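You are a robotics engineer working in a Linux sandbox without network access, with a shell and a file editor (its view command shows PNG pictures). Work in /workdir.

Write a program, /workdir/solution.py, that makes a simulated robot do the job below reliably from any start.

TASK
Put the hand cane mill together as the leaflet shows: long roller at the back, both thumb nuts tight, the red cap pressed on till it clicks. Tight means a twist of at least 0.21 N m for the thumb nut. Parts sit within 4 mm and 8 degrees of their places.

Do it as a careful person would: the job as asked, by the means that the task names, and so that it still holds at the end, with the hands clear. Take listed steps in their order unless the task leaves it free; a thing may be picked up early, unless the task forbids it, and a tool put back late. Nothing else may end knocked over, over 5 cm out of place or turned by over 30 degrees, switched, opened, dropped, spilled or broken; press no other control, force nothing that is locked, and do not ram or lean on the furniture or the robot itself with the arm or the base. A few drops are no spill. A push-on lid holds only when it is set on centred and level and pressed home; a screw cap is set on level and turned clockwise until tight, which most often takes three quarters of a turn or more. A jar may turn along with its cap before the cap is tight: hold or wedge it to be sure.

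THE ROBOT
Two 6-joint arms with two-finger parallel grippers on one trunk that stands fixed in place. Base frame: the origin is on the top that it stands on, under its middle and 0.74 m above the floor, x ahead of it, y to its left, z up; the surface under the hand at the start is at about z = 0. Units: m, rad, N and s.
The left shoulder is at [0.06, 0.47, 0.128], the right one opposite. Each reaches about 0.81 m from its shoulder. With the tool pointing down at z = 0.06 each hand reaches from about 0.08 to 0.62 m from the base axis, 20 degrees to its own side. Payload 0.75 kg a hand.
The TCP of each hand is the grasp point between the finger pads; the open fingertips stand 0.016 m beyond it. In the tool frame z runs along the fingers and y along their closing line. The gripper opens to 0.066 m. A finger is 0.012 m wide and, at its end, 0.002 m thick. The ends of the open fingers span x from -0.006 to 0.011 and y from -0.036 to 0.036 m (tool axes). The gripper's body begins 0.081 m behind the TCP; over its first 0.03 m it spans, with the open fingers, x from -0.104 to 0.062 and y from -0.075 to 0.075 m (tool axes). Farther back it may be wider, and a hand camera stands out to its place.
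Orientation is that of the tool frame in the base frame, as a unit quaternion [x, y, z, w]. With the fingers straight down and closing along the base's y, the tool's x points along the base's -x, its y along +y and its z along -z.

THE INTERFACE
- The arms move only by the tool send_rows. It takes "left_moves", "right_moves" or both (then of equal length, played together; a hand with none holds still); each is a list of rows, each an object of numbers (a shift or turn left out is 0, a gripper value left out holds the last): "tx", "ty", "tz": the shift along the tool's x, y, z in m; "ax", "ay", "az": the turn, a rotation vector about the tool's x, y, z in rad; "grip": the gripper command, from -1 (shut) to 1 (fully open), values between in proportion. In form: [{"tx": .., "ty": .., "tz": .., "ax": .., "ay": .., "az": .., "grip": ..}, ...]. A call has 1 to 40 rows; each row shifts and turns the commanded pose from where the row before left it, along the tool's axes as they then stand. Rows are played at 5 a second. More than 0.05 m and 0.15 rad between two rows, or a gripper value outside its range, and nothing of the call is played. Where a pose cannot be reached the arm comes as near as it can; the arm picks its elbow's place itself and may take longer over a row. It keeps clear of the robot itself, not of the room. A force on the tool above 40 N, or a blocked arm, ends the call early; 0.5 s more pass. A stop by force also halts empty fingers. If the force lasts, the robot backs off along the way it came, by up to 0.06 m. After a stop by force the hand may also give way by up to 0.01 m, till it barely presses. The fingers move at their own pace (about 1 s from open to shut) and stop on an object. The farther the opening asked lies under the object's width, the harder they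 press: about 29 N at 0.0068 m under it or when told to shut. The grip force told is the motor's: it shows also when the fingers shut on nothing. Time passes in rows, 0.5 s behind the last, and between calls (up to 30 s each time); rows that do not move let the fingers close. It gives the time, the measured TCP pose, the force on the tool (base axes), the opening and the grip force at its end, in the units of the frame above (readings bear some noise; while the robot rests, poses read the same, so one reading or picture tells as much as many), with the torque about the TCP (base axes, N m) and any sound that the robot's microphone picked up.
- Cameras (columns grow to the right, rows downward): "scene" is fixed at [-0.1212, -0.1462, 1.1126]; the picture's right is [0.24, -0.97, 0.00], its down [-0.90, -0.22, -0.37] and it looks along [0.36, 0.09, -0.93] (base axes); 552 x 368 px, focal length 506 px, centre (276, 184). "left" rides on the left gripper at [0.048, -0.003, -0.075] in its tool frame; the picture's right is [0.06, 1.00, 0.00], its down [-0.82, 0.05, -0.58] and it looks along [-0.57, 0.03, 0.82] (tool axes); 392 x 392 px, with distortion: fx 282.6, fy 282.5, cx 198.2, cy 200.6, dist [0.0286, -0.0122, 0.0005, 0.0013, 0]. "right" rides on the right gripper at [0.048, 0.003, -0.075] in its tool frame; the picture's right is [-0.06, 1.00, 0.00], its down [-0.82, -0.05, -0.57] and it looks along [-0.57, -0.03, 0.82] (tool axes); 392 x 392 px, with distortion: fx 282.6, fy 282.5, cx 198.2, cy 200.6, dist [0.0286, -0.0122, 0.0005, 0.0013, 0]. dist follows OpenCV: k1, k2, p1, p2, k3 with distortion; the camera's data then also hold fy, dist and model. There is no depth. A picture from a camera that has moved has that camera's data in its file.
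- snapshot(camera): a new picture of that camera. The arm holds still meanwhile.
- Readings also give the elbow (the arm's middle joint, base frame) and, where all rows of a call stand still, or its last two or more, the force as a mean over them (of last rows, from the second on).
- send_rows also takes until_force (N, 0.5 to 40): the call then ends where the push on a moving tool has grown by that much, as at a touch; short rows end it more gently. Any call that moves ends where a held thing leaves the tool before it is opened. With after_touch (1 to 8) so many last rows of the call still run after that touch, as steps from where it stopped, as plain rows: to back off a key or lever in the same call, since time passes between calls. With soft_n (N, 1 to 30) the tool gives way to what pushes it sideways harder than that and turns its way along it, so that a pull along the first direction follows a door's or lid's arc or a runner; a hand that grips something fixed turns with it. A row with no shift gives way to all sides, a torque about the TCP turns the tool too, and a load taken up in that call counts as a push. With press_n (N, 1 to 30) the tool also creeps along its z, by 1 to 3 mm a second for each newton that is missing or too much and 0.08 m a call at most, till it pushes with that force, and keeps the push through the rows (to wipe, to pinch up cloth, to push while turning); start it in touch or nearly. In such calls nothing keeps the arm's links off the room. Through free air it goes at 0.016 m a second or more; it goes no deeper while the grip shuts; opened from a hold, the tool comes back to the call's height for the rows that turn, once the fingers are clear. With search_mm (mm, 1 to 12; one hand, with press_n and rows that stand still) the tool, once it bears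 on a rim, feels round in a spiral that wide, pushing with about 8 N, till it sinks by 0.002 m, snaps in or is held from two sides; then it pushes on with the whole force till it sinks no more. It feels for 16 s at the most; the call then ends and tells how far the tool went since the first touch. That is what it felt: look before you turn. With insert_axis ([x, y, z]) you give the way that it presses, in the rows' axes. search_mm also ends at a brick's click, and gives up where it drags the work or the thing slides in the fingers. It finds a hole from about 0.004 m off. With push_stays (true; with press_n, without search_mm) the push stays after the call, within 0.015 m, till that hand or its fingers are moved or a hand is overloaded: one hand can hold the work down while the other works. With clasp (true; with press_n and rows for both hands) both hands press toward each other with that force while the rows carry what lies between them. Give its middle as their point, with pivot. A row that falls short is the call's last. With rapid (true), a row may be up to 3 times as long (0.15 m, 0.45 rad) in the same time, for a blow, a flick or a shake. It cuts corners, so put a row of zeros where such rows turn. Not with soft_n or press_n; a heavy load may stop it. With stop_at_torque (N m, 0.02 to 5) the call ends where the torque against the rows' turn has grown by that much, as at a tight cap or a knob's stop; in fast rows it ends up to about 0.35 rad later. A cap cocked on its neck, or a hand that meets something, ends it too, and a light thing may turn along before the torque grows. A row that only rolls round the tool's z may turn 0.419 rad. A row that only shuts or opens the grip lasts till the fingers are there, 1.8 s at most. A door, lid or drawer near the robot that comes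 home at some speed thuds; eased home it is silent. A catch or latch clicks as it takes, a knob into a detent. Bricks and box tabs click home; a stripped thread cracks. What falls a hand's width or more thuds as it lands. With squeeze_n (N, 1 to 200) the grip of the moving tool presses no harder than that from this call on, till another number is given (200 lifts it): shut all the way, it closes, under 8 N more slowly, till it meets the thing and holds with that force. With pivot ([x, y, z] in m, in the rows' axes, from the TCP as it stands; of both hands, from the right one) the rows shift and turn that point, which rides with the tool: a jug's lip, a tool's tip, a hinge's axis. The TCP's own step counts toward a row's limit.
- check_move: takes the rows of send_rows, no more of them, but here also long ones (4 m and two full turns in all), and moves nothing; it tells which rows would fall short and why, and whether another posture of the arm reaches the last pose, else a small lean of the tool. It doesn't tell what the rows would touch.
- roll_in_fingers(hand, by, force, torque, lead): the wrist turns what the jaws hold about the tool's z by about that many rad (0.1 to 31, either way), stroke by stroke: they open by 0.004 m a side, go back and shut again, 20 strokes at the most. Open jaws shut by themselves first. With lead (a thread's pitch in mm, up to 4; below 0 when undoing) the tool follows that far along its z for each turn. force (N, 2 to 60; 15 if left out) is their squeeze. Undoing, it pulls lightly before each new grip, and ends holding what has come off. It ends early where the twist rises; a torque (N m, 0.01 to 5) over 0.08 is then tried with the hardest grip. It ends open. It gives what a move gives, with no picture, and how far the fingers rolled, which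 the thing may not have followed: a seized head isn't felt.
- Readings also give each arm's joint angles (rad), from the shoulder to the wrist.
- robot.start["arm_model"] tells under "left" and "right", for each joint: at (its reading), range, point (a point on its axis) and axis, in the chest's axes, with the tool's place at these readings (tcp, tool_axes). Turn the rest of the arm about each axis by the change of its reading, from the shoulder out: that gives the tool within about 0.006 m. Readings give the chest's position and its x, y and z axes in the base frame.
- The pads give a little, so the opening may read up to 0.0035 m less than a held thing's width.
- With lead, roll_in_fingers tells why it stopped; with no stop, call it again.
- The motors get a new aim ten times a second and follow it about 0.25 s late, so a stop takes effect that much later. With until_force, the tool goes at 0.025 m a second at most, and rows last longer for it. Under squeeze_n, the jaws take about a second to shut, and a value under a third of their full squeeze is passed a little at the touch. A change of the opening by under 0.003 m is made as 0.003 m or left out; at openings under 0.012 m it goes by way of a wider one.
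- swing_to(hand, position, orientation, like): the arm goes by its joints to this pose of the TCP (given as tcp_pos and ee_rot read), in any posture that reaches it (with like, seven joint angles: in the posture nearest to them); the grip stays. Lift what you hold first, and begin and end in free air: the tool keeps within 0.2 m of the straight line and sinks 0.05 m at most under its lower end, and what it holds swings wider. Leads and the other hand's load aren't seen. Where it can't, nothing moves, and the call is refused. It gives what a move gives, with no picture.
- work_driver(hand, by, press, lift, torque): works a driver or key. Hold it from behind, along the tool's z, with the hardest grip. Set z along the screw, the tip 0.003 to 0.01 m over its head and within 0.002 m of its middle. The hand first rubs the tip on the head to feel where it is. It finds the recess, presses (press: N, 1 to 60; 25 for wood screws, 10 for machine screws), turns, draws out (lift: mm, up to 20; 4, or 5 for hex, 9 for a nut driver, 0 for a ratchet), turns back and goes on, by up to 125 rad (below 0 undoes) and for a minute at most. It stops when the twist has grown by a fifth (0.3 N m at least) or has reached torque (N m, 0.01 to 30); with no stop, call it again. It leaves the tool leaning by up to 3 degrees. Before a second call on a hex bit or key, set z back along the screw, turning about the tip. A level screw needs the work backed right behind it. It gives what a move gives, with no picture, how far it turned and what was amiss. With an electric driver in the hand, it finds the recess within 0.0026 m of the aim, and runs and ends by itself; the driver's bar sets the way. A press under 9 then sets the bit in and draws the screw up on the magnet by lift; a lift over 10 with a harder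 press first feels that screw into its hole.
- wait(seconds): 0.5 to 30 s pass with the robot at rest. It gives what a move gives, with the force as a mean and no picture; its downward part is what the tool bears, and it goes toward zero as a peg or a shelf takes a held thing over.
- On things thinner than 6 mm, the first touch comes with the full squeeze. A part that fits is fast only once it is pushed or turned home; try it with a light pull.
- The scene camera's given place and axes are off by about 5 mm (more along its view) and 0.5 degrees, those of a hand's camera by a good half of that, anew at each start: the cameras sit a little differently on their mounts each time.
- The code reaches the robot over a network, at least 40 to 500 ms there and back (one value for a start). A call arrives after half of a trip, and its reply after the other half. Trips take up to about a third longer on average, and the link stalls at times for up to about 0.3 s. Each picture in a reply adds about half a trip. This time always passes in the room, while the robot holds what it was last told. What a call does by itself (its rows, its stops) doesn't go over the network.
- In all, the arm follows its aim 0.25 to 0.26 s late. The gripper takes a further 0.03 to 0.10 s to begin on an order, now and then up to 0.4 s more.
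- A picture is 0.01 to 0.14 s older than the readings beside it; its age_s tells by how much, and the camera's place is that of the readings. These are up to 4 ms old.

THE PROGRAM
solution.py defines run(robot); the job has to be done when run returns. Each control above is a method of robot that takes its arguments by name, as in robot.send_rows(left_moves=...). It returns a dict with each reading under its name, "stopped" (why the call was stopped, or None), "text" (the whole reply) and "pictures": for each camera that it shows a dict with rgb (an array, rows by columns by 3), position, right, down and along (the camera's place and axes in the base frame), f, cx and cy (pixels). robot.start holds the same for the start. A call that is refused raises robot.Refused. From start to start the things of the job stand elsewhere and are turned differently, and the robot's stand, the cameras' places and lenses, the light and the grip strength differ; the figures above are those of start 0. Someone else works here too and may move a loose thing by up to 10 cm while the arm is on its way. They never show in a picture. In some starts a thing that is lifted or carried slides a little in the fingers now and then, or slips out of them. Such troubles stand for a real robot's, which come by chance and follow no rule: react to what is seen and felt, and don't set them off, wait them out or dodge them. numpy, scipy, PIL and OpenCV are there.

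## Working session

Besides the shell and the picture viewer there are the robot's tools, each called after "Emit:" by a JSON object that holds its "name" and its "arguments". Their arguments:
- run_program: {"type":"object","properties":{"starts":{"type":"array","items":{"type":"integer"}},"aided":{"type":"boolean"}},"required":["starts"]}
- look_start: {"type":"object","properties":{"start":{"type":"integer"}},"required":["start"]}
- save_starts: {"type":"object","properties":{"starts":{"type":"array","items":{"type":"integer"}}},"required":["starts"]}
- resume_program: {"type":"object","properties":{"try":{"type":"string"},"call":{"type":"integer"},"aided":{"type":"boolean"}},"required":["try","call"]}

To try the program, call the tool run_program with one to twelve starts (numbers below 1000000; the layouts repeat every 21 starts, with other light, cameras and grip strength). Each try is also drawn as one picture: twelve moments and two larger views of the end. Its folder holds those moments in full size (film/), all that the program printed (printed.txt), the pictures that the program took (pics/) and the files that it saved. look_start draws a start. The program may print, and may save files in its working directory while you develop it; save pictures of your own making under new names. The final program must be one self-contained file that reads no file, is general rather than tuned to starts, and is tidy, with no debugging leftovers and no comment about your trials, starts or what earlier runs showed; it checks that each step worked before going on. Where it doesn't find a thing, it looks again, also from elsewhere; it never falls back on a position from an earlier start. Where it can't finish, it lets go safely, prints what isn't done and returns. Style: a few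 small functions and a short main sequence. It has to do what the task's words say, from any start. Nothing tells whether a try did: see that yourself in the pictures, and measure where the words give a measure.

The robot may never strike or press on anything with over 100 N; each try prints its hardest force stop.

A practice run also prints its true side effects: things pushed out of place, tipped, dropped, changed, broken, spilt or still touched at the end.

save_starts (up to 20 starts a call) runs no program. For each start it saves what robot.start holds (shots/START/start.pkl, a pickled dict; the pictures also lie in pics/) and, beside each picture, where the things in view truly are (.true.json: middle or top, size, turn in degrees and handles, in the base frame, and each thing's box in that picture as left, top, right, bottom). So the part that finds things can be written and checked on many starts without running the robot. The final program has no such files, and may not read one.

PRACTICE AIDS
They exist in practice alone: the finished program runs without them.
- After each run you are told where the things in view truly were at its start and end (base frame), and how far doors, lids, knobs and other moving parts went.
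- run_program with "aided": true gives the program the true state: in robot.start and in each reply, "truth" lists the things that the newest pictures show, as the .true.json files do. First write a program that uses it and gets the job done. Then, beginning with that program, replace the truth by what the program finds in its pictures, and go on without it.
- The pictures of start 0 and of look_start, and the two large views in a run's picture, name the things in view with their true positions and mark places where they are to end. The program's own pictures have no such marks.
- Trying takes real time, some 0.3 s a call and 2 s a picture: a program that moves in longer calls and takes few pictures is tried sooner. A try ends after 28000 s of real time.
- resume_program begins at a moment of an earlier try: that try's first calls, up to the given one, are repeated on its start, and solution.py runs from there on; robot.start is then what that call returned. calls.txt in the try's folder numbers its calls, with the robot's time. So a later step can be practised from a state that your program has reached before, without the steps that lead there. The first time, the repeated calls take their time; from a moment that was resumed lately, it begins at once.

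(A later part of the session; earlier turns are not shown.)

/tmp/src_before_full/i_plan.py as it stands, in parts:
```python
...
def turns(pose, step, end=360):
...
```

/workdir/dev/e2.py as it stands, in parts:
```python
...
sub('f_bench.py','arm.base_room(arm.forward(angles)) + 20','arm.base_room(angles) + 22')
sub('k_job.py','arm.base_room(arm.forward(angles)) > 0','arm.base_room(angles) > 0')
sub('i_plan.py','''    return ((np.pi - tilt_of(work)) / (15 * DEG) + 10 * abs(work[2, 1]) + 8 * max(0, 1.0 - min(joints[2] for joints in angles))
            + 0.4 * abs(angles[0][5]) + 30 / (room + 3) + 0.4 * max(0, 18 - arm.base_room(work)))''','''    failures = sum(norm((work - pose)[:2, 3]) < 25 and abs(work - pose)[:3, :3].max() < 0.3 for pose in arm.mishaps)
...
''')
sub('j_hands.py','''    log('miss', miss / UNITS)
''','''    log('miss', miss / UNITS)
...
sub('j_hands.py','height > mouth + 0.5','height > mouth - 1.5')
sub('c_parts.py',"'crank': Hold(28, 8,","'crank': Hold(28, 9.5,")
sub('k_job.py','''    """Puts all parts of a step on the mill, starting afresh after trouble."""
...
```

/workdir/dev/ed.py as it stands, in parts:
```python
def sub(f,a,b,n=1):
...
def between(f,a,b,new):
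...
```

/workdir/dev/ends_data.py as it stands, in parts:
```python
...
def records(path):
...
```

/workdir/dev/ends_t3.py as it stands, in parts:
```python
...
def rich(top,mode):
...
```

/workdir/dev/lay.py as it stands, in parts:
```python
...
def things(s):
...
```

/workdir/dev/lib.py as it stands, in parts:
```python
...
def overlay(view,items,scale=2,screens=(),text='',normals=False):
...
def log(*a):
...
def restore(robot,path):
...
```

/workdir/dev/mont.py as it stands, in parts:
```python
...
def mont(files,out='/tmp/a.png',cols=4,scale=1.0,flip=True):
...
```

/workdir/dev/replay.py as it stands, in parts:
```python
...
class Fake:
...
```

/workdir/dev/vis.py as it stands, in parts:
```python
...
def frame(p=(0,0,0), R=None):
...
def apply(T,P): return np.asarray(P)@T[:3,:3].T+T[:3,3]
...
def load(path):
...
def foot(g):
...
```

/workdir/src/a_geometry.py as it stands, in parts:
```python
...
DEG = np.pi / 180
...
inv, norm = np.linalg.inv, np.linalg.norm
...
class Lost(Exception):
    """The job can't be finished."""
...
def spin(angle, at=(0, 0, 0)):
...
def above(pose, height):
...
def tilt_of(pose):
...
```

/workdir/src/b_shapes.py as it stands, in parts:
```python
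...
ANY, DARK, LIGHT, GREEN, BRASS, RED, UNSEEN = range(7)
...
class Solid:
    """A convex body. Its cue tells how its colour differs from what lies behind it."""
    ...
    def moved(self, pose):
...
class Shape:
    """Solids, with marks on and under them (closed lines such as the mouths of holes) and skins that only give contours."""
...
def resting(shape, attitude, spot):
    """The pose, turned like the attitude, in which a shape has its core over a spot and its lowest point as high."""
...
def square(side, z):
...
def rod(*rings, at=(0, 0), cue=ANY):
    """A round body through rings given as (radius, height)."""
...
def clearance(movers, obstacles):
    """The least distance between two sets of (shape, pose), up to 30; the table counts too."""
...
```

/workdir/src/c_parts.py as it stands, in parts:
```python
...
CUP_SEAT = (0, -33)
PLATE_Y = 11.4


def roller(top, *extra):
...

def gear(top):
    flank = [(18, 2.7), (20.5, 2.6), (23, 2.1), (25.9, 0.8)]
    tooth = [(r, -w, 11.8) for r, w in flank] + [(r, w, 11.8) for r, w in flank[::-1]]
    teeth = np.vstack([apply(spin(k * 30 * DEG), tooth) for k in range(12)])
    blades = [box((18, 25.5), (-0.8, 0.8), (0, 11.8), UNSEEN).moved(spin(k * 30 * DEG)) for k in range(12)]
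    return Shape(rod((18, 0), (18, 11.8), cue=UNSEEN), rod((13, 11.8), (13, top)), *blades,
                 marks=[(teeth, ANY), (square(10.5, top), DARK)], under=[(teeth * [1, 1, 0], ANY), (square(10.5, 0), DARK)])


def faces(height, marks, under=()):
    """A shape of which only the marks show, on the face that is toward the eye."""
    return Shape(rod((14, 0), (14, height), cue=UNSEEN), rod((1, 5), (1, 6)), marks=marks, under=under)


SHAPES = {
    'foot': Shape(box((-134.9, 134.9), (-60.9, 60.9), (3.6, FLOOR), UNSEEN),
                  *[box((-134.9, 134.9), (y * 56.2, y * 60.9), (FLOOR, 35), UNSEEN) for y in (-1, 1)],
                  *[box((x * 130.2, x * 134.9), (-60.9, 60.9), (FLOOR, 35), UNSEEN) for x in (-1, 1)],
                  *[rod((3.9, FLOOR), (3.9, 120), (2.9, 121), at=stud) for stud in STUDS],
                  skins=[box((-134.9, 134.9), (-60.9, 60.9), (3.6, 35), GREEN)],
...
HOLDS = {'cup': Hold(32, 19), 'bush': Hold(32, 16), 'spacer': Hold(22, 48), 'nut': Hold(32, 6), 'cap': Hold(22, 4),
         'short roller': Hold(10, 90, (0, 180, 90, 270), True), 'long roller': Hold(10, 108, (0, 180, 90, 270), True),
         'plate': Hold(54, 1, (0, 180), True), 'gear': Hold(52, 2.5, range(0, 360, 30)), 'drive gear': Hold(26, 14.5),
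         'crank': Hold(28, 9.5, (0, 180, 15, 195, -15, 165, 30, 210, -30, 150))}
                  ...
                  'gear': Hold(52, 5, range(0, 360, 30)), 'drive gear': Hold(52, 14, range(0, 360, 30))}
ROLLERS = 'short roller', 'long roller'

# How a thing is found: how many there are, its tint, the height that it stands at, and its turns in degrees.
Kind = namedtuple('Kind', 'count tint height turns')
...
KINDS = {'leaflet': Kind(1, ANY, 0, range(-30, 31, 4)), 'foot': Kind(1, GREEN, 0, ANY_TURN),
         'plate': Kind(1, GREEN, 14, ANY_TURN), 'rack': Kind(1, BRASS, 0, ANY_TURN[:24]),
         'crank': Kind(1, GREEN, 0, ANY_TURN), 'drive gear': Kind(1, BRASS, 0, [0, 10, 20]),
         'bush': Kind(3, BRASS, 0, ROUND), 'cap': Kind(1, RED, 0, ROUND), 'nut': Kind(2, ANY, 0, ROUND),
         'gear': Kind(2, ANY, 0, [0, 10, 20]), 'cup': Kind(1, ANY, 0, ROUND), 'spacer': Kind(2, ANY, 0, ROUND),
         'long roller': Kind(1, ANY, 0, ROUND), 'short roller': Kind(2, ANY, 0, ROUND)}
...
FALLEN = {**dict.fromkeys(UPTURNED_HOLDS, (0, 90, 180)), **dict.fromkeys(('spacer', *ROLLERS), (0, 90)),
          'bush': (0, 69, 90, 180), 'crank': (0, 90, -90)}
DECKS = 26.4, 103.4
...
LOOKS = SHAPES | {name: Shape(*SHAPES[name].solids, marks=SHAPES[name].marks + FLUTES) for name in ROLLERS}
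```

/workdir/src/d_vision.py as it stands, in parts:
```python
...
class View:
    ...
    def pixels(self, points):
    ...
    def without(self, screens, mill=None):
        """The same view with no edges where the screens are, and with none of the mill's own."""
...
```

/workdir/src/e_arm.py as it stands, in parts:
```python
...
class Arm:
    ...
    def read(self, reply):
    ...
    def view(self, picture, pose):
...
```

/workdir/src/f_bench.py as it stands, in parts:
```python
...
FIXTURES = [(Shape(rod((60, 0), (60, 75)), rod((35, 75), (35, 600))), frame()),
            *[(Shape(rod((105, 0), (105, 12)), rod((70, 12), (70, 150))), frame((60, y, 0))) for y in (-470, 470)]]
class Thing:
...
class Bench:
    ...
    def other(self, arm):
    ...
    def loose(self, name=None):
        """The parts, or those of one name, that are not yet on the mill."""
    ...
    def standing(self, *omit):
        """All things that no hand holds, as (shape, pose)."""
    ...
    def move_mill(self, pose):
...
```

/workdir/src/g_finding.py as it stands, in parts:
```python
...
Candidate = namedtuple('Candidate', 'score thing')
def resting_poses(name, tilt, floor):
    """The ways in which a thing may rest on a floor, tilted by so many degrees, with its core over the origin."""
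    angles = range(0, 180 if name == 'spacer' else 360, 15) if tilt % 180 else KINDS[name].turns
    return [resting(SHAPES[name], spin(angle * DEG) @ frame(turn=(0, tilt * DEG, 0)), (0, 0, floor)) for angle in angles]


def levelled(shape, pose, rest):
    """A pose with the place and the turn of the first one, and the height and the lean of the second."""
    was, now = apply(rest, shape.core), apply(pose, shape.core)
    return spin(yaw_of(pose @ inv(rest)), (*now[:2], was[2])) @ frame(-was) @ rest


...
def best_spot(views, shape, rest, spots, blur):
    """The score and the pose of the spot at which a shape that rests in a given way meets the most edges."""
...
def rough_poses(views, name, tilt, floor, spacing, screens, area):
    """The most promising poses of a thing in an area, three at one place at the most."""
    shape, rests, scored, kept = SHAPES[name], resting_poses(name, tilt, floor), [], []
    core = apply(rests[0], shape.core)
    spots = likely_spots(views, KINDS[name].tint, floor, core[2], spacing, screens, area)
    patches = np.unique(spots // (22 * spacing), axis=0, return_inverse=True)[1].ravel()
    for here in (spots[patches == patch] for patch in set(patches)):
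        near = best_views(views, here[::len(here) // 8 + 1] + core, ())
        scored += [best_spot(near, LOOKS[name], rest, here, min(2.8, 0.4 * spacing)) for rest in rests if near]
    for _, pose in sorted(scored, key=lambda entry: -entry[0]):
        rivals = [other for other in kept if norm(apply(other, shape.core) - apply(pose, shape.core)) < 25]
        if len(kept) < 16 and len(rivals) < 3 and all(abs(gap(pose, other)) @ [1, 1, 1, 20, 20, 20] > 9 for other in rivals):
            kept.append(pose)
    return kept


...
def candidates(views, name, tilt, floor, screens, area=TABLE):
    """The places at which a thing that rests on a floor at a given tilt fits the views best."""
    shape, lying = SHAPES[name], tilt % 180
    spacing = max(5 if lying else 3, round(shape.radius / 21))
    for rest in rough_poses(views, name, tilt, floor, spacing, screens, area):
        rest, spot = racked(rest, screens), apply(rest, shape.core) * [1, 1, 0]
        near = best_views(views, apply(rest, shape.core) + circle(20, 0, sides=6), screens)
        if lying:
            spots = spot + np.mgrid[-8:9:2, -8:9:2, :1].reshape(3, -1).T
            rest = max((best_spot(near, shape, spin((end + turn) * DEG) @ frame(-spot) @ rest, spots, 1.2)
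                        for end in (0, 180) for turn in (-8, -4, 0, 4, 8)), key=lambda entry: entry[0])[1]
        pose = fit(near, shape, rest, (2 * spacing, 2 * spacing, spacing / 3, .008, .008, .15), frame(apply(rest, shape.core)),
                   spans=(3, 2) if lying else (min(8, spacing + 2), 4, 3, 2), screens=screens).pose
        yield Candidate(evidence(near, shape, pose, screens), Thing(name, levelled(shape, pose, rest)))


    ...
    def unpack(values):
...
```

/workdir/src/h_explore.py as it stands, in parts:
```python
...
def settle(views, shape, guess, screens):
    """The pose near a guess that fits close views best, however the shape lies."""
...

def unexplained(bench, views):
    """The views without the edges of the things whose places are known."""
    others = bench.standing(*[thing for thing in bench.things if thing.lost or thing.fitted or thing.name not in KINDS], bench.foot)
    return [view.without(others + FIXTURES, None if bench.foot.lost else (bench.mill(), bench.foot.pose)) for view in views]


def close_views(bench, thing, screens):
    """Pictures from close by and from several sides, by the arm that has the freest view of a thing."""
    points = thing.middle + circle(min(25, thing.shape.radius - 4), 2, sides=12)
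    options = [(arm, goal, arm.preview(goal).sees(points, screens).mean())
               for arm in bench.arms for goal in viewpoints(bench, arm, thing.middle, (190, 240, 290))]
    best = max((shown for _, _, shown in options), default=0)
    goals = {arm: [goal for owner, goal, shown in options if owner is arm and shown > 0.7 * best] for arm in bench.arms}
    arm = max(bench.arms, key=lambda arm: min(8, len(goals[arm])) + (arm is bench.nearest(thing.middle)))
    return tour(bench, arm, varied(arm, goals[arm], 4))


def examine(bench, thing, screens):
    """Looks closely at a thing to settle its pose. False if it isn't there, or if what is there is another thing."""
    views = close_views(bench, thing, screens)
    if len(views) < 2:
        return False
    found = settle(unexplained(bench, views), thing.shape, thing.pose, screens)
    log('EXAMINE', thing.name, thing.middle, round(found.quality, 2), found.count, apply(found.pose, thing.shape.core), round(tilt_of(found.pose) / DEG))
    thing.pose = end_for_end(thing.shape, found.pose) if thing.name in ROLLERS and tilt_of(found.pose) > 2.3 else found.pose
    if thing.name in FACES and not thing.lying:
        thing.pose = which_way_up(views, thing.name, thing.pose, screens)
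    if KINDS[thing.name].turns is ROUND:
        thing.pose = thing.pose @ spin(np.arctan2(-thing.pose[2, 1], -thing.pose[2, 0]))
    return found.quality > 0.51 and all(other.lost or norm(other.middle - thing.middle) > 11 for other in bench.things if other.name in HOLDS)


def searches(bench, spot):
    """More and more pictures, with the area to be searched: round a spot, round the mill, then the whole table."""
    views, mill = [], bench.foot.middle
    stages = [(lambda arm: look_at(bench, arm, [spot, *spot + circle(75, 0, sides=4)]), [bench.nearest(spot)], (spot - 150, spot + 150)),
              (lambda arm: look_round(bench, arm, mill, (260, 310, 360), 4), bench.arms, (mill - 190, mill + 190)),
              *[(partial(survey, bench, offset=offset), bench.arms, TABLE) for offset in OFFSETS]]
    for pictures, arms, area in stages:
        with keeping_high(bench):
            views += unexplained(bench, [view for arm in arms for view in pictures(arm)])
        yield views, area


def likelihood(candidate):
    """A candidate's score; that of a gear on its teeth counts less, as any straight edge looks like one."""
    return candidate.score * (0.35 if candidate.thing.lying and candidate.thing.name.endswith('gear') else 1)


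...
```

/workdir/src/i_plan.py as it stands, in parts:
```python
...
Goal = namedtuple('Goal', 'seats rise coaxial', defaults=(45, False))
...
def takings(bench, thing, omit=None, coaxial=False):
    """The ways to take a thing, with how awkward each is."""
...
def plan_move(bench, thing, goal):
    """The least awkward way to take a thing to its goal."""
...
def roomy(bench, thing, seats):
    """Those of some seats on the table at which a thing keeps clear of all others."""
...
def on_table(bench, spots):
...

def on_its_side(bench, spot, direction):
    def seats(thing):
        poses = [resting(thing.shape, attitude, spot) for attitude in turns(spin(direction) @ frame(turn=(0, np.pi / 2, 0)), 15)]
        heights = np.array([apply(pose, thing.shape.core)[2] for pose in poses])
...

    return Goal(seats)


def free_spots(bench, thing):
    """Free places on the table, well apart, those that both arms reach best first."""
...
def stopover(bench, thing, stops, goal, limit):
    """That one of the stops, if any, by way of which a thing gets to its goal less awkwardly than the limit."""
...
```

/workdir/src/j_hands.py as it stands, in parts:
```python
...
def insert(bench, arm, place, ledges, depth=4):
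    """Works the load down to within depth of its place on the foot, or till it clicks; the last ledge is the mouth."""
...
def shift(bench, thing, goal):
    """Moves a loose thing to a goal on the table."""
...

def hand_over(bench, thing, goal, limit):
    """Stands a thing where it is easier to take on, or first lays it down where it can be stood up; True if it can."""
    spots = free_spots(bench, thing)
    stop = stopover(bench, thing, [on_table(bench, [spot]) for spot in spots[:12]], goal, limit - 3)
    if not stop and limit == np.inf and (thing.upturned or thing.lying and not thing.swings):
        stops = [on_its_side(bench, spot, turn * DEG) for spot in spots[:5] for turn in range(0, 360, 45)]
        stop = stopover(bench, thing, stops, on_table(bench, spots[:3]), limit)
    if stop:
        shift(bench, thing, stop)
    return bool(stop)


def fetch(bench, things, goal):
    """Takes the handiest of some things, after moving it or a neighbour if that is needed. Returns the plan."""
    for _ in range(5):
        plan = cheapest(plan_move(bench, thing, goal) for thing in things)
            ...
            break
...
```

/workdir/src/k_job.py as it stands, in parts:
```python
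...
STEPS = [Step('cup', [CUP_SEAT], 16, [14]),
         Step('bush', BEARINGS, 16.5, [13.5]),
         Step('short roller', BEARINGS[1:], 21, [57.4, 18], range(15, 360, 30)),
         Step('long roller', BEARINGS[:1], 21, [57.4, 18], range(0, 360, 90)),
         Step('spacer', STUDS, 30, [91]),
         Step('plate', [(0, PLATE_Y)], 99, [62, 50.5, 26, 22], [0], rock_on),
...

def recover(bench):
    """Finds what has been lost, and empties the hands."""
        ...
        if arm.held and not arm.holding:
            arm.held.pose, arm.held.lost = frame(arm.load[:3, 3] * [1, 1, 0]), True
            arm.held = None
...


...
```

```bash
cd /workdir/dev; export OMP_NUM_THREADS=1 OPENBLAS_NUM_THREADS=1; cat > /tmp/t.py <<'EOF'
import sys; sys.path.insert(0,'/workdir/dev')
from ends_t3 import *
def sil(top):
    flank = [(18, 2.7), (20.5, 2.6), (23, 2.1), (25.9, 0.8)]
    solid=Solid([(r,s*w,z) for r,w in flank for s in(-1,1) for z in(0,11.8)])
    return Shape(rod((18, 0), (18, 11.8)), rod((13, 11.8), (13, top)), *[solid.moved(spin(k*30*DEG)) for k in range(12)],
                 marks=[(square(10.5, top), DARK)], under=[(square(10.5, 0), DARK)])
R14=list(records('/workdir/runs/049_start14/examine.pkl')); R86=list(records('/workdir/runs/052_start86/examine.pkl'))
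cases=[(unpack(R14[5]),R14[5],np.array((78,-114,26.))),(unpack(R86[12])+unpack(R86[10])[::2],R86[12],np.array((534,-107,26.))),(unpack(R86[8]),R86[8],np.array((385,-350,26.)))]
ims=[]; flat=SHAPES['drive gear']
for V,r,c in cases:
    scr=[(SHAPES[n],P) for n,P in r['screens'] if n!='leaflet']+FIXTURES
    for nm,sh in (('flat',flat),('rich0',rich(24,0)),('rich1',rich(24,1)),('sil',sil(24))):
        SHAPES['drive gear']=LOOKS['drive gear']=sh; t=time.time()
        F=sorted(candidates(V,'drive gear',90,0,scr,(c-70,c+70)),key=lambda c:-c.score); t1=time.time()
        if not F: print(nm,'none'); continue
        f=lib._settle(V[:4],sh,F[0].thing.pose,scr)
        print(c,nm,[(round(float(x.score),1),(x.thing.middle-c)[:2].round().tolist()) for x in F[:4]],'settle',round(f.quality,2),(apply(f.pose,sh.middle)-c).round(),round(tilt_of(f.pose)/DEG),round(t1-t),round(time.time()-t1),flush=True)
        if nm=='rich1':
          for v in V[:4]:
            u,w=v.pixels(c[None])[0]; im=overlay(v,[(sh,f.pose)],3)[::-1,::-1].copy(); ims.append(cv2.getRectSubPix(im,(330,330),(float(u*3),float(w*3)))[::-1,::-1])
mont(ims,'/tmp/a.png',4,1.0,flip=False)
EOF
python3 /tmp/t.py
```

```text
[  78. -114.   26.] flat [(3.2, [-5.0, 5.0]), (2.8, [1.0, 2.0]), (2.8, [1.0, 2.0]), (2.8, [-15.0, -13.0])] settle 0.45 [-7. -1. -5.] 88 2 3
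[  78. -114.   26.] rich0 [(3.1, [1.0, 2.0]), (3.1, [-2.0, 2.0]), (2.9, [12.0, 14.0]), (2.4, [-17.0, -7.0])] settle 0.68 [-7. -2. -4.] 90 2 3
[  78. -114.   26.] rich1 [(4.0, [-0.0, 2.0]), (3.9, [1.0, -0.0]), (3.9, [1.0, -0.0]), (2.2, [-32.0, -5.0])] settle 0.38 [-7. -2. -5.] 89 2 3
[  78. -114.   26.] sil [(4.6, [-1.0, 1.0]), (3.3, [2.0, 1.0]), (2.1, [-15.0, -3.0]), (1.6, [-7.0, 24.0])] settle 0.47 [-7. -2. -4.] 91 2 3
[ 534. -107.   26.] flat [(1.9, [52.0, 34.0]), (1.8, [16.0, -5.0]), (1.8, [16.0, -8.0]), (1.7, [22.0, -4.0])] settle 0.28 [44. 27. -5.] 54 3 2
[ 534. -107.   26.] rich0 [(2.3, [33.0, 3.0]), (2.1, [26.0, 35.0]), (2.0, [-2.0, 5.0]), (1.7, [35.0, 9.0])] settle 0.33 [ 45.  -5. -12.] 40 3 2
[ 534. -107.   26.] rich1 [(2.5, [38.0, -3.0]), (2.3, [11.0, -12.0]), (2.0, [26.0, -9.0]), (1.8, [-14.0, 3.0])] settle 0.29 [ 34.  -4. -12.] 87 3 3
[ 534. -107.   26.] sil [(3.3, [53.0, -8.0]), (2.8, [-4.0, -6.0]), (2.7, [-3.0, -6.0]), (2.5, [36.0, -17.0])] settle 0.29 [ 57.   3. -11.] 94 3 2
[ 385. -350.   26.] flat [(2.1, [-5.0, -50.0]), (2.0, [-9.0, -6.0]), (1.9, [-10.0, 2.0]), (1.8, [4.0, -66.0])] settle 0.36 [  4. -60. -14.] 79 2 3
[ 385. -350.   26.] rich0 [(2.0, [-11.0, 3.0]), (1.9, [-9.0, 1.0]), (1.6, [-2.0, -53.0]), (1.6, [-2.0, -66.0])] settle 0.39 [-19.   0. -12.] 141 2 3
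[ 385. -350.   26.] rich1 [(2.0, [-10.0, -50.0]), (2.0, [-10.0, -50.0]), (1.6, [-8.0, -53.0]), (1.0, [-13.0, 55.0])] settle 0.3 [ -4. -59. -16.] 85 2 3
[ 385. -350.   26.] sil [(1.8, [-7.0, -50.0]), (1.4, [-32.0, -55.0]), (1.2, [-31.0, -56.0]), (1.2, [-3.0, -45.0])] settle 0.29 [ -6. -59. -17.] 99 2 3
```

View /tmp/a.png

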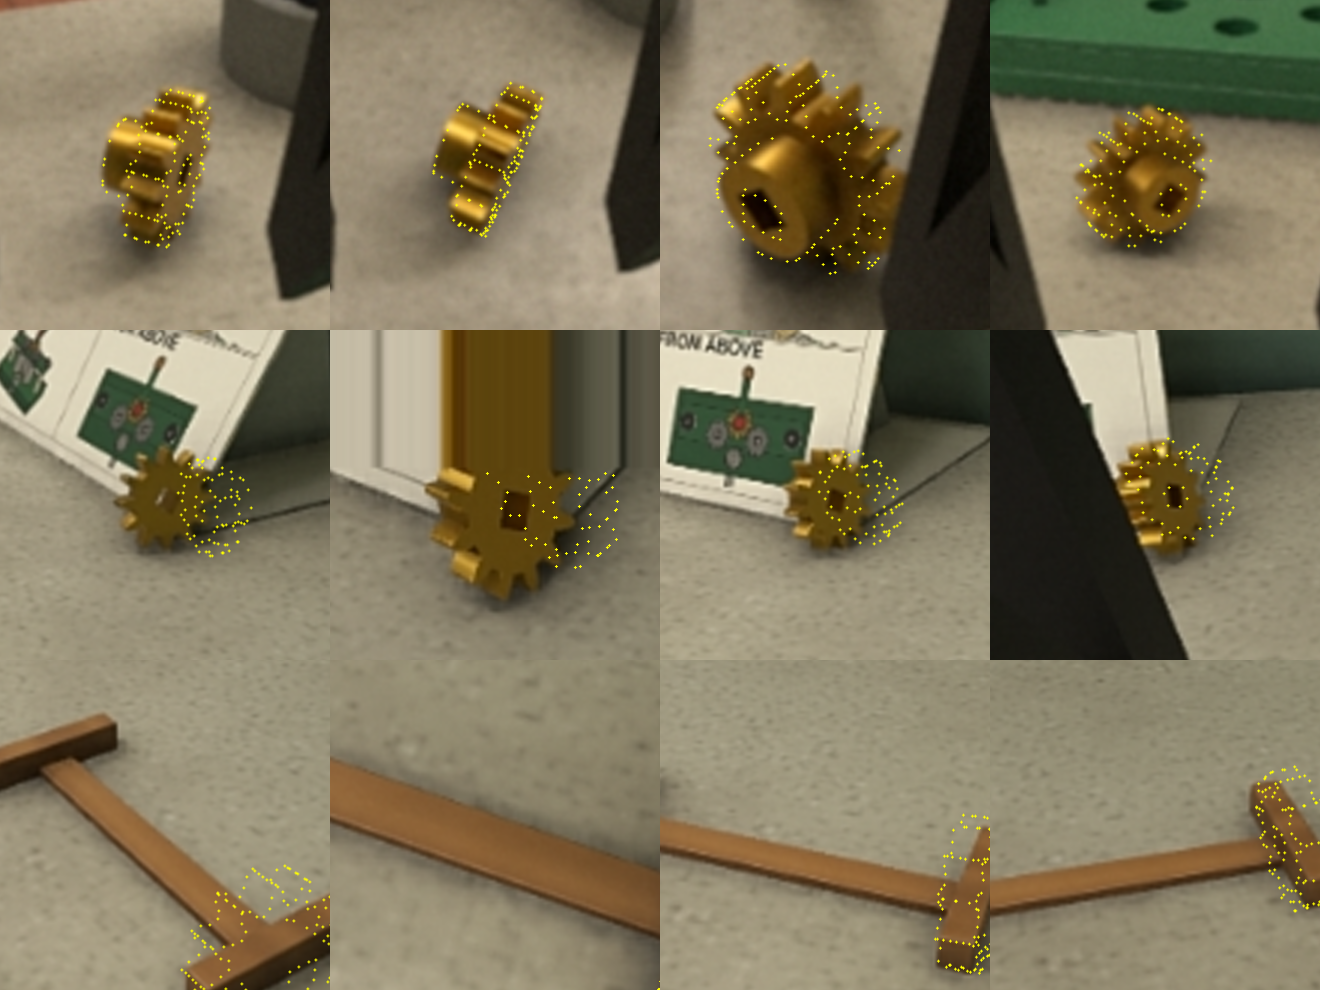

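```bash
cd /workdir/dev; export OMP_NUM_THREADS=1 OPENBLAS_NUM_THREADS=1; cat > /tmp/e8.py <<'EOF'
import sys; sys.path.insert(0,'/workdir/dev')
from ed import *
sub('g_finding.py','''    return [resting(SHAPES[name], spin(angle * DEG) @ frame(turn=(0, tilt * DEG, 0)), (0, 0, floor)) for angle in angles]''',
'''    attitude = frame(turn=(0, tilt * DEG, 0)) @ spin(15 * DEG * (name in GEARS and tilt == 90))
    return [resting(SHAPES[name], spin(angle * DEG) @ attitude, (0, 0, floor)) for angle in angles]''')
sub('c_parts.py',"ROLLERS = 'short roller', 'long roller'\n","ROLLERS = 'short roller', 'long roller'\nGEARS = 'gear', 'drive gear'\n")
EOF
python3 /tmp/e8.py; sed -i "s/if nm=='rich1'/if nm=='sil'/" /tmp/t.py; python3 /tmp/t.py
```

```text
[  78. -114.   26.] flat [(4.6, [-1.0, 2.0]), (2.6, [-7.0, 7.0]), (2.4, [-15.0, -15.0]), (2.3, [-13.0, -8.0])] settle 0.65 [-7. -2. -4.] 90 2 3
[  78. -114.   26.] rich0 [(3.5, [-0.0, 1.0]), (2.9, [-15.0, -7.0]), (2.9, [10.0, 15.0]), (2.6, [-15.0, -6.0])] settle 0.68 [-7. -2. -4.] 90 2 3
[  78. -114.   26.] rich1 [(6.8, [-2.0, 2.0]), (5.0, [-1.0, 1.0]), (1.8, [-16.0, 28.0]), (1.8, [-16.0, 28.0])] settle 0.67 [-7. -2. -4.] 90 2 3
[  78. -114.   26.] sil [(6.5, [-2.0, 2.0]), (2.2, [-13.0, -6.0]), (1.9, [-0.0, -10.0]), (1.7, [-12.0, 27.0])] settle 0.68 [-7. -2. -4.] 90 2 3
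[ 534. -107.   26.] flat [(2.7, [39.0, 7.0]), (2.4, [51.0, 6.0]), (1.8, [25.0, -3.0]), (1.6, [36.0, 5.0])] settle 0.38 [ 27.  -9. -22.] 129 3 2
[ 534. -107.   26.] rich0 [(2.6, [37.0, 7.0]), (2.1, [25.0, -0.0]), (1.7, [40.0, 16.0]), (1.7, [42.0, 14.0])] settle 0.36 [ 26. -10. -21.] 129 3 2
[ 534. -107.   26.] rich1 [(2.5, [17.0, -7.0]), (2.3, [16.0, -8.0]), (2.2, [42.0, 7.0]), (2.2, [23.0, -4.0])] settle 0.33 [  2.   4. -20.] 121 3 2
[ 534. -107.   26.] sil [(2.5, [34.0, -22.0]), (2.4, [53.0, -8.0]), (2.3, [-6.0, -39.0]), (2.3, [52.0, -8.0])] settle 0.3 [ 47. -13.  -4.] 46 3 3
[ 385. -350.   26.] flat [(2.1, [-6.0, -50.0]), (2.0, [-8.0, -3.0]), (1.8, [7.0, -66.0]), (1.6, [-8.0, 4.0])] settle 0.26 [ -3. -47. -18.] 88 2 2
[ 385. -350.   26.] rich0 [(2.1, [4.0, -66.0]), (1.9, [-8.0, -1.0]), (1.9, [-8.0, -1.0]), (1.9, [-6.0, 17.0])] settle 0.35 [  3. -59.  -8.] 79 2 3
[ 385. -350.   26.] rich1 [(1.7, [-7.0, -50.0]), (1.3, [-22.0, -42.0]), (1.2, [-39.0, -58.0]), (1.2, [-21.0, -37.0])] settle 0.31 [ -6. -61. -17.] 79 3 3
[ 385. -350.   26.] sil [(1.4, [3.0, -52.0]), (1.4, [3.0, -52.0]), (1.4, [-37.0, -55.0]), (1.3, [-37.0, -45.0])] settle 0.34 [ -5. -48. -18.] 101 2 3
```

```bash
cd /workdir/dev; export OMP_NUM_THREADS=1 OPENBLAS_NUM_THREADS=1; cat > /tmp/e9.py <<'EOF'
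import sys; sys.path.insert(0,'/workdir/dev')
from ed import *
sub('c_parts.py','''def gear(top):
    flank = [(18, 2.7), (20.5, 2.6), (23, 2.1), (25.9, 0.8)]
    tooth = [(r, -w, 11.8) for r, w in flank] + [(r, w, 11.8) for r, w in flank[::-1]]''','''def gear(top):
    tooth = [(r, -w, 11.8) for r, w in FLANK] + [(r, w, 11.8) for r, w in FLANK[::-1]]''')
sub('c_parts.py','PLATE_Y = 11.4\n','PLATE_Y = 11.4\nFLANK = [(18, 2.7), (20.5, 2.6), (23, 2.1), (25.9, 0.8)]\n')
sub('c_parts.py','''def faces(''','''def gear_on_edge(top):
    tooth = Solid([(r, side * w, z) for r, w in FLANK for side in (-1, 1) for z in (0, 11.8)])
    return Shape(rod((18, 0), (18, 11.8)), rod((13, 11.8), (13, top)), *[tooth.moved(spin(k * 30 * DEG)) for k in range(12)],
                 marks=[(square(10.5, top), DARK)], under=[(square(10.5, 0), DARK)])


def faces(''')
s=open('/workdir/src/c_parts.py').read().rstrip('\n')+'''

# A gear that stands on its teeth is told from a straight edge only by the outlines of the single teeth.
ON_EDGE = {name: gear_on_edge(SHAPES[name].height) for name in GEARS}
'''
open('/workdir/src/c_parts.py','w').write(s)
between('g_finding.py','    attitude = frame(turn=(0, tilt','def levelled','''    attitudes = turns(frame(turn=(0, tilt * DEG, 0)), 15, 30 if name in GEARS and tilt == 90 else 15)
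    return [resting(SHAPES[name], spin(angle * DEG) @ attitude, (0, 0, floor)) for angle in angles for attitude in attitudes]


def seen_as(name, tilt, shapes):
    return (ON_EDGE if name in GEARS and tilt == 90 else shapes)[name]


''')
sub('g_finding.py','best_spot(near, LOOKS[name], rest,','best_spot(near, seen_as(name, tilt, LOOKS), rest,')
sub('g_finding.py','shape, lying = SHAPES[name], tilt % 180','shape, lying = seen_as(name, tilt, SHAPES), tilt % 180')
between('h_explore.py','def unexplained','def close_views','''def unexplained(bench, views, known):
    """The views without the edges of the known things."""
    others = [(thing.shape, thing.pose) for thing in known if not thing.fitted and thing is not bench.foot]
    return [view.without(others + FIXTURES, (bench.mill(), bench.foot.pose) if bench.foot in known else None) for view in views]


''')
sub('h_explore.py','''def examine(bench, thing, screens):
    """Looks closely at a thing to settle its pose. False if it isn't there, or if what is there is another thing."""
''','''def examine(bench, thing, known):
    """Looks closely at a thing to settle its pose. False if it isn't there, or if what is there is another part."""
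    screens = [(other.shape, other.pose) for other in known] + FIXTURES
''')
sub('h_explore.py','settle(unexplained(bench, views), thing','settle(unexplained(bench, views, known), thing')
sub('h_explore.py','''    return found.quality > 0.51 and all(other.lost or norm(other.middle - thing.middle) > 11 for other in bench.things if other.name in HOLDS)''','''    return found.quality > 0.51 and not taken(bench, thing.middle)''')
sub('h_explore.py','''def examine(''','''def taken(bench, point):
    """Whether a part whose place is known has its middle at a point."""
    return any(thing.name in HOLDS and not thing.lost and norm(thing.middle - point) < 12 for thing in bench.things)


def examine(''')
sub('h_explore.py','views += unexplained(bench, [view for arm in arms for view in pictures(arm)])','views += [view for arm in arms for view in pictures(arm)]')
s=open('/workdir/src/h_explore.py').read(); i=s.index('def likelihood(')
open('/workdir/src/h_explore.py','w').write(s[:i]+'''def landmarks(bench, all_of_them):
    """The things whose places a search relies on: all that are known, or only the mill, as others may have been knocked."""
    mill = [thing for thing in bench.things if thing.fitted or thing is bench.foot]
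    others = [thing for thing in bench.things if thing.name in KINDS and not thing.lost
              and thing not in (*mill, *[arm.held for arm in bench.arms])]
    return mill * (not bench.foot.lost) + others * all_of_them


def guesses(bench, thing):
    """Where a lost thing may be, the likeliest places first, each with the things that are taken to be in their places."""
    name, last, tried = thing.name, Candidate(3, Thing(thing.name, thing.pose)), []
    whole = thing is bench.foot
    rests = list(itertools.product(FALLEN.get(name, [0]), {0, KINDS[name].height, *DECKS * (not whole)}))
    for stage, (views, area) in enumerate(searches(bench, thing.middle * [1, 1, 0])):
        known, enough = landmarks(bench, stage < 3), len(tried) + 3
        views, screens = unexplained(bench, views, known), [(other.shape, other.pose) for other in known] + FIXTURES
        found = [candidate for rest in rests for candidate in candidates(views, name, *rest, screens, area)]
        for score, guess in sorted(found + [last] * (not whole), key=lambda candidate: -candidate.score):
            fresh = all(score > other.score + 1 or norm(guess.middle - other.thing.middle) > 20 for other in tried)
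            if score > 2.7 and len(tried) < enough and fresh and not taken(bench, guess.middle):
                log('CANDIDATE', stage, round(score, 1), guess.middle, round(tilt_of(guess.pose) / DEG))
                tried.append(Candidate(score, guess))
                yield guess.pose, known


def look_again(bench, thing):
    """Finds a thing that isn't where it was, on the table or on the mill."""
    for pose, known in guesses(bench, thing):
        if thing is bench.foot:
            bench.move_mill(pose)
        thing.pose = pose
        if thing is bench.foot or examine(bench, thing, known):
            thing.lost = thing.known = False
            return
    raise Lost('the %s does not show anywhere' % thing.name)
''')
sub('k_job.py','''def recover(bench):''','''def landing(bench, shape, pose):
    """Where a shape would come to rest if it sank straight down."""
    while clearance([(shape, pose)], bench.standing() + FIXTURES) > 6:
        pose = above(pose, -4)
    return above(pose, -3)


def recover(bench):''')
sub('k_job.py','frame(arm.load[:3, 3] * [1, 1, 0]), True','landing(bench, arm.held.shape, arm.load), True')
sub('i_plan.py','''def on_its_side(''','''def as_it_rests(bench, spots):
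    return Goal(lambda thing: roomy(bench, thing, [resting(thing.shape, spin(turn * DEG) @ thing.pose, spot)
                                                   for spot in spots for turn in range(0, 360, 30)]))


def on_its_side(''')
between('j_hands.py','def hand_over','def fetch','''def hand_over(bench, thing, goal, limit):
    """Stands a thing where it is easier to take on; failing that, lays it down or just moves it there. True if it can."""
    spots = free_spots(bench, thing)
    stop = stopover(bench, thing, [on_table(bench, [spot]) for spot in spots[:12]], goal, limit - 3)
    if not stop and limit == np.inf and not thing.swings:
        stops = [on_its_side(bench, spot, turn * DEG) for spot in spots[:5] for turn in range(0, 360, 45)]
        elsewhere = as_it_rests(bench, [spot for spot in spots if norm((spot - thing.middle)[:2]) > 50][:4])
        stop = (stopover(bench, thing, stops * (thing.upturned or thing.lying), on_table(bench, spots[:3]), limit)
                or plan_move(bench, thing, elsewhere).arm and elsewhere)
    if stop:
        shift(bench, thing, stop)
    return bool(stop)


''')
EOF
python3 /tmp/e9.py; cat > /tmp/t.py <<'EOF'
import sys; sys.path.insert(0,'/workdir/dev')
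from replay import *
st=pickle.load(open('/workdir/shots/89/start.pkl','rb')); P=dict(st['pictures'])
b=restore(Fake(st),'/workdir/runs/052_start89/state/819.pkl'); st['pictures']=P
t=b.loose('nut')[0]; print(t.middle,t.bottom,tilt_of(t.pose)/DEG)
print([(round(p.cost,1),p.arm.side,round(180-tilt_of(p.grasp)/DEG)) for p in sorted(takings(b,t),key=lambda p:p.cost) if p.cost<np.inf][::4])
st=[s for s in STEPS if s.name==t.name][0]; goal=Goal(partial(seats_for,b,st),st.ledges[0]+15,t.name=='nut')
lib.shift=lambda b,t,g:(lambda p:(print('shift',round(p.cost,1),p.arm.side,round(180-tilt_of(p.grasp)/DEG),p.seat[:3,3],round(tilt_of(p.seat)/DEG)),setattr(t,'pose',p.seat)))(plan_move(b,t,g))
lib.take=lambda b,p,g:print('take',p.cost,p.arm.side,round(180-tilt_of(p.grasp)/DEG))
t0=time.time(); lib.fetch(b,[t],goal); print(time.time()-t0)
EOF
python3 /tmp/t.py
```

```text
[ 256.31 -431.94    3.49] -2.0444165659771016 178.05073754362644
[(np.float64(3.2), 'right', 180), (np.float64(3.3), 'right', 180), (np.float64(3.5), 'right', 180), (np.float64(3.6), 'right', 180), (np.float64(3.8), 'right', 168), (np.float64(4.0), 'right', 180), (np.float64(4.1), 'right', 180), (np.float64(4.2), 'right', 168), (np.float64(4.2), 'right', 168), (np.float64(4.3), 'right', 180), (np.float64(4.4), 'right', 168), (np.float64(4.5), 'right', 180), (np.float64(4.7), 'right', 168), (np.float64(4.9), 'right', 156), (np.float64(5.0), 'right', 168), (np.float64(5.1), 'right', 144), (np.float64(5.4), 'right', 168), (np.float64(5.5), 'right', 156), (np.float64(5.6), 'right', 144), (np.float64(5.8), 'right', 168), (np.float64(6.0), 'right', 168), (np.float64(6.2), 'right', 144), (np.float64(6.7), 'right', 144), (np.float64(7.2), 'right', 168), (np.float64(7.5), 'right', 168), (np.float64(7.8), 'right', 168), (np.float64(8.6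), 'right', 168), (np.float64(9.3), 'right', 156)]
shift 8.0 right 180 [99.87 79.65 16.53] 178
shift 19.8 left 135 [ 49.   120.    15.88] 90
shift 13.7 left 45 [100.  80.   0.] 0
take 7.025315250196662 left 0
106.94086289405823
```

```bash
cd /workdir; ls; ls src dev; wc -l src/* solution.py; ls runs | tail -20
```

```text
__pycache__
dev
pics
runs
shots
solution.py
src
start0
dev:
M.pkl
__pycache__
allcal.py
an1.py
an10.py
an11.py
an12.py
an13.py
an14.py
an15.py
an2.py
an20.py
an21.py
an22.py
an23.py
an3.py
an30.py
an4.py
an40.py
an41.py
an42.py
an43.py
an5.py
an6.py
an7.py
an8.py
an9.py
base.py
br.py
build.py
capcal.py
chk.pkl
cl.py
cmp.py
d.sh
dbg
dims.py
dry.py
dry2.py
dry3.py
dry4.py
dry5.py
dry6.py
dry7.py
e2.py
ed.py
ends_data.py
ends_show.py
ends_t1.py
ends_t2.py
ends_t3.py
ends_t4.py
examine.pkl
exp_bush.py
exp_drop.py
exp_flats.py
exp_nut.py
exp_plate.py
exp_upturn.py
f1.py
f2.py
f3.py
f4.py
fing.pkl
footcal.py
footcal2.py
footcal3.py
fr.py
grips.py
idx.py
jt.py
jt2.py
kin.py
l.sh
lay.py
lib.py
lib_old.py
lying.pkl
m1.py
m2.py
m3.py
meas.py
mont.py
n1.py
p.sh
piv.py
piv2.py
piv3.py
piv4.py
plantest.py
plot.py
proto.py
proto2.py
rec.py
replay.py
resume.txt
s.sh
s2_bush.pkl
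s2_cal.pkl
s2_plate.pkl
s2_roll.pkl
s2_spacer.pkl
sq.py
steps.txt
stiff.py
stub.sh
studs.py
sv.py
t1.py
t10.py
t11.py
t12.py
t13.py
t14.py
t15.py
t16.py
t17.py
t18.py
t19.py
t2.py
t20.py
t21.py
t22.py
t23.py
t3.py
t30.py
t4.py
t40.py
t41.py
t42.py
t43.py
t44.py
t45.py
t5.py
t6.py
t7.py
t8.py
t9.py
tt.py
vis.py

src:
a_geometry.py
b_shapes.py
c_parts.py
d_vision.py
e_arm.py
f_bench.py
g_finding.py
h_explore.py
i_plan.py
j_hands.py
k_job.py
    84 src/a_geometry.py
   167 src/b_shapes.py
   112 src/c_parts.py
   191 src/d_vision.py
   223 src/e_arm.py
   192 src/f_bench.py
   197 src/g_finding.py
   230 src/h_explore.py
   155 src/i_plan.py
   347 src/j_hands.py
   268 src/k_job.py
  2036 solution.py
  4202 total
049_start14
049_start2
049_start20
049_start9
050_start85
050_start86
050_start87
050_start88
050_start89
050_start90
050_start91
050_start92
050_start93
050_start94
050_start95
050_start96
052_start86
052_start88
052_start89
052_start92
```

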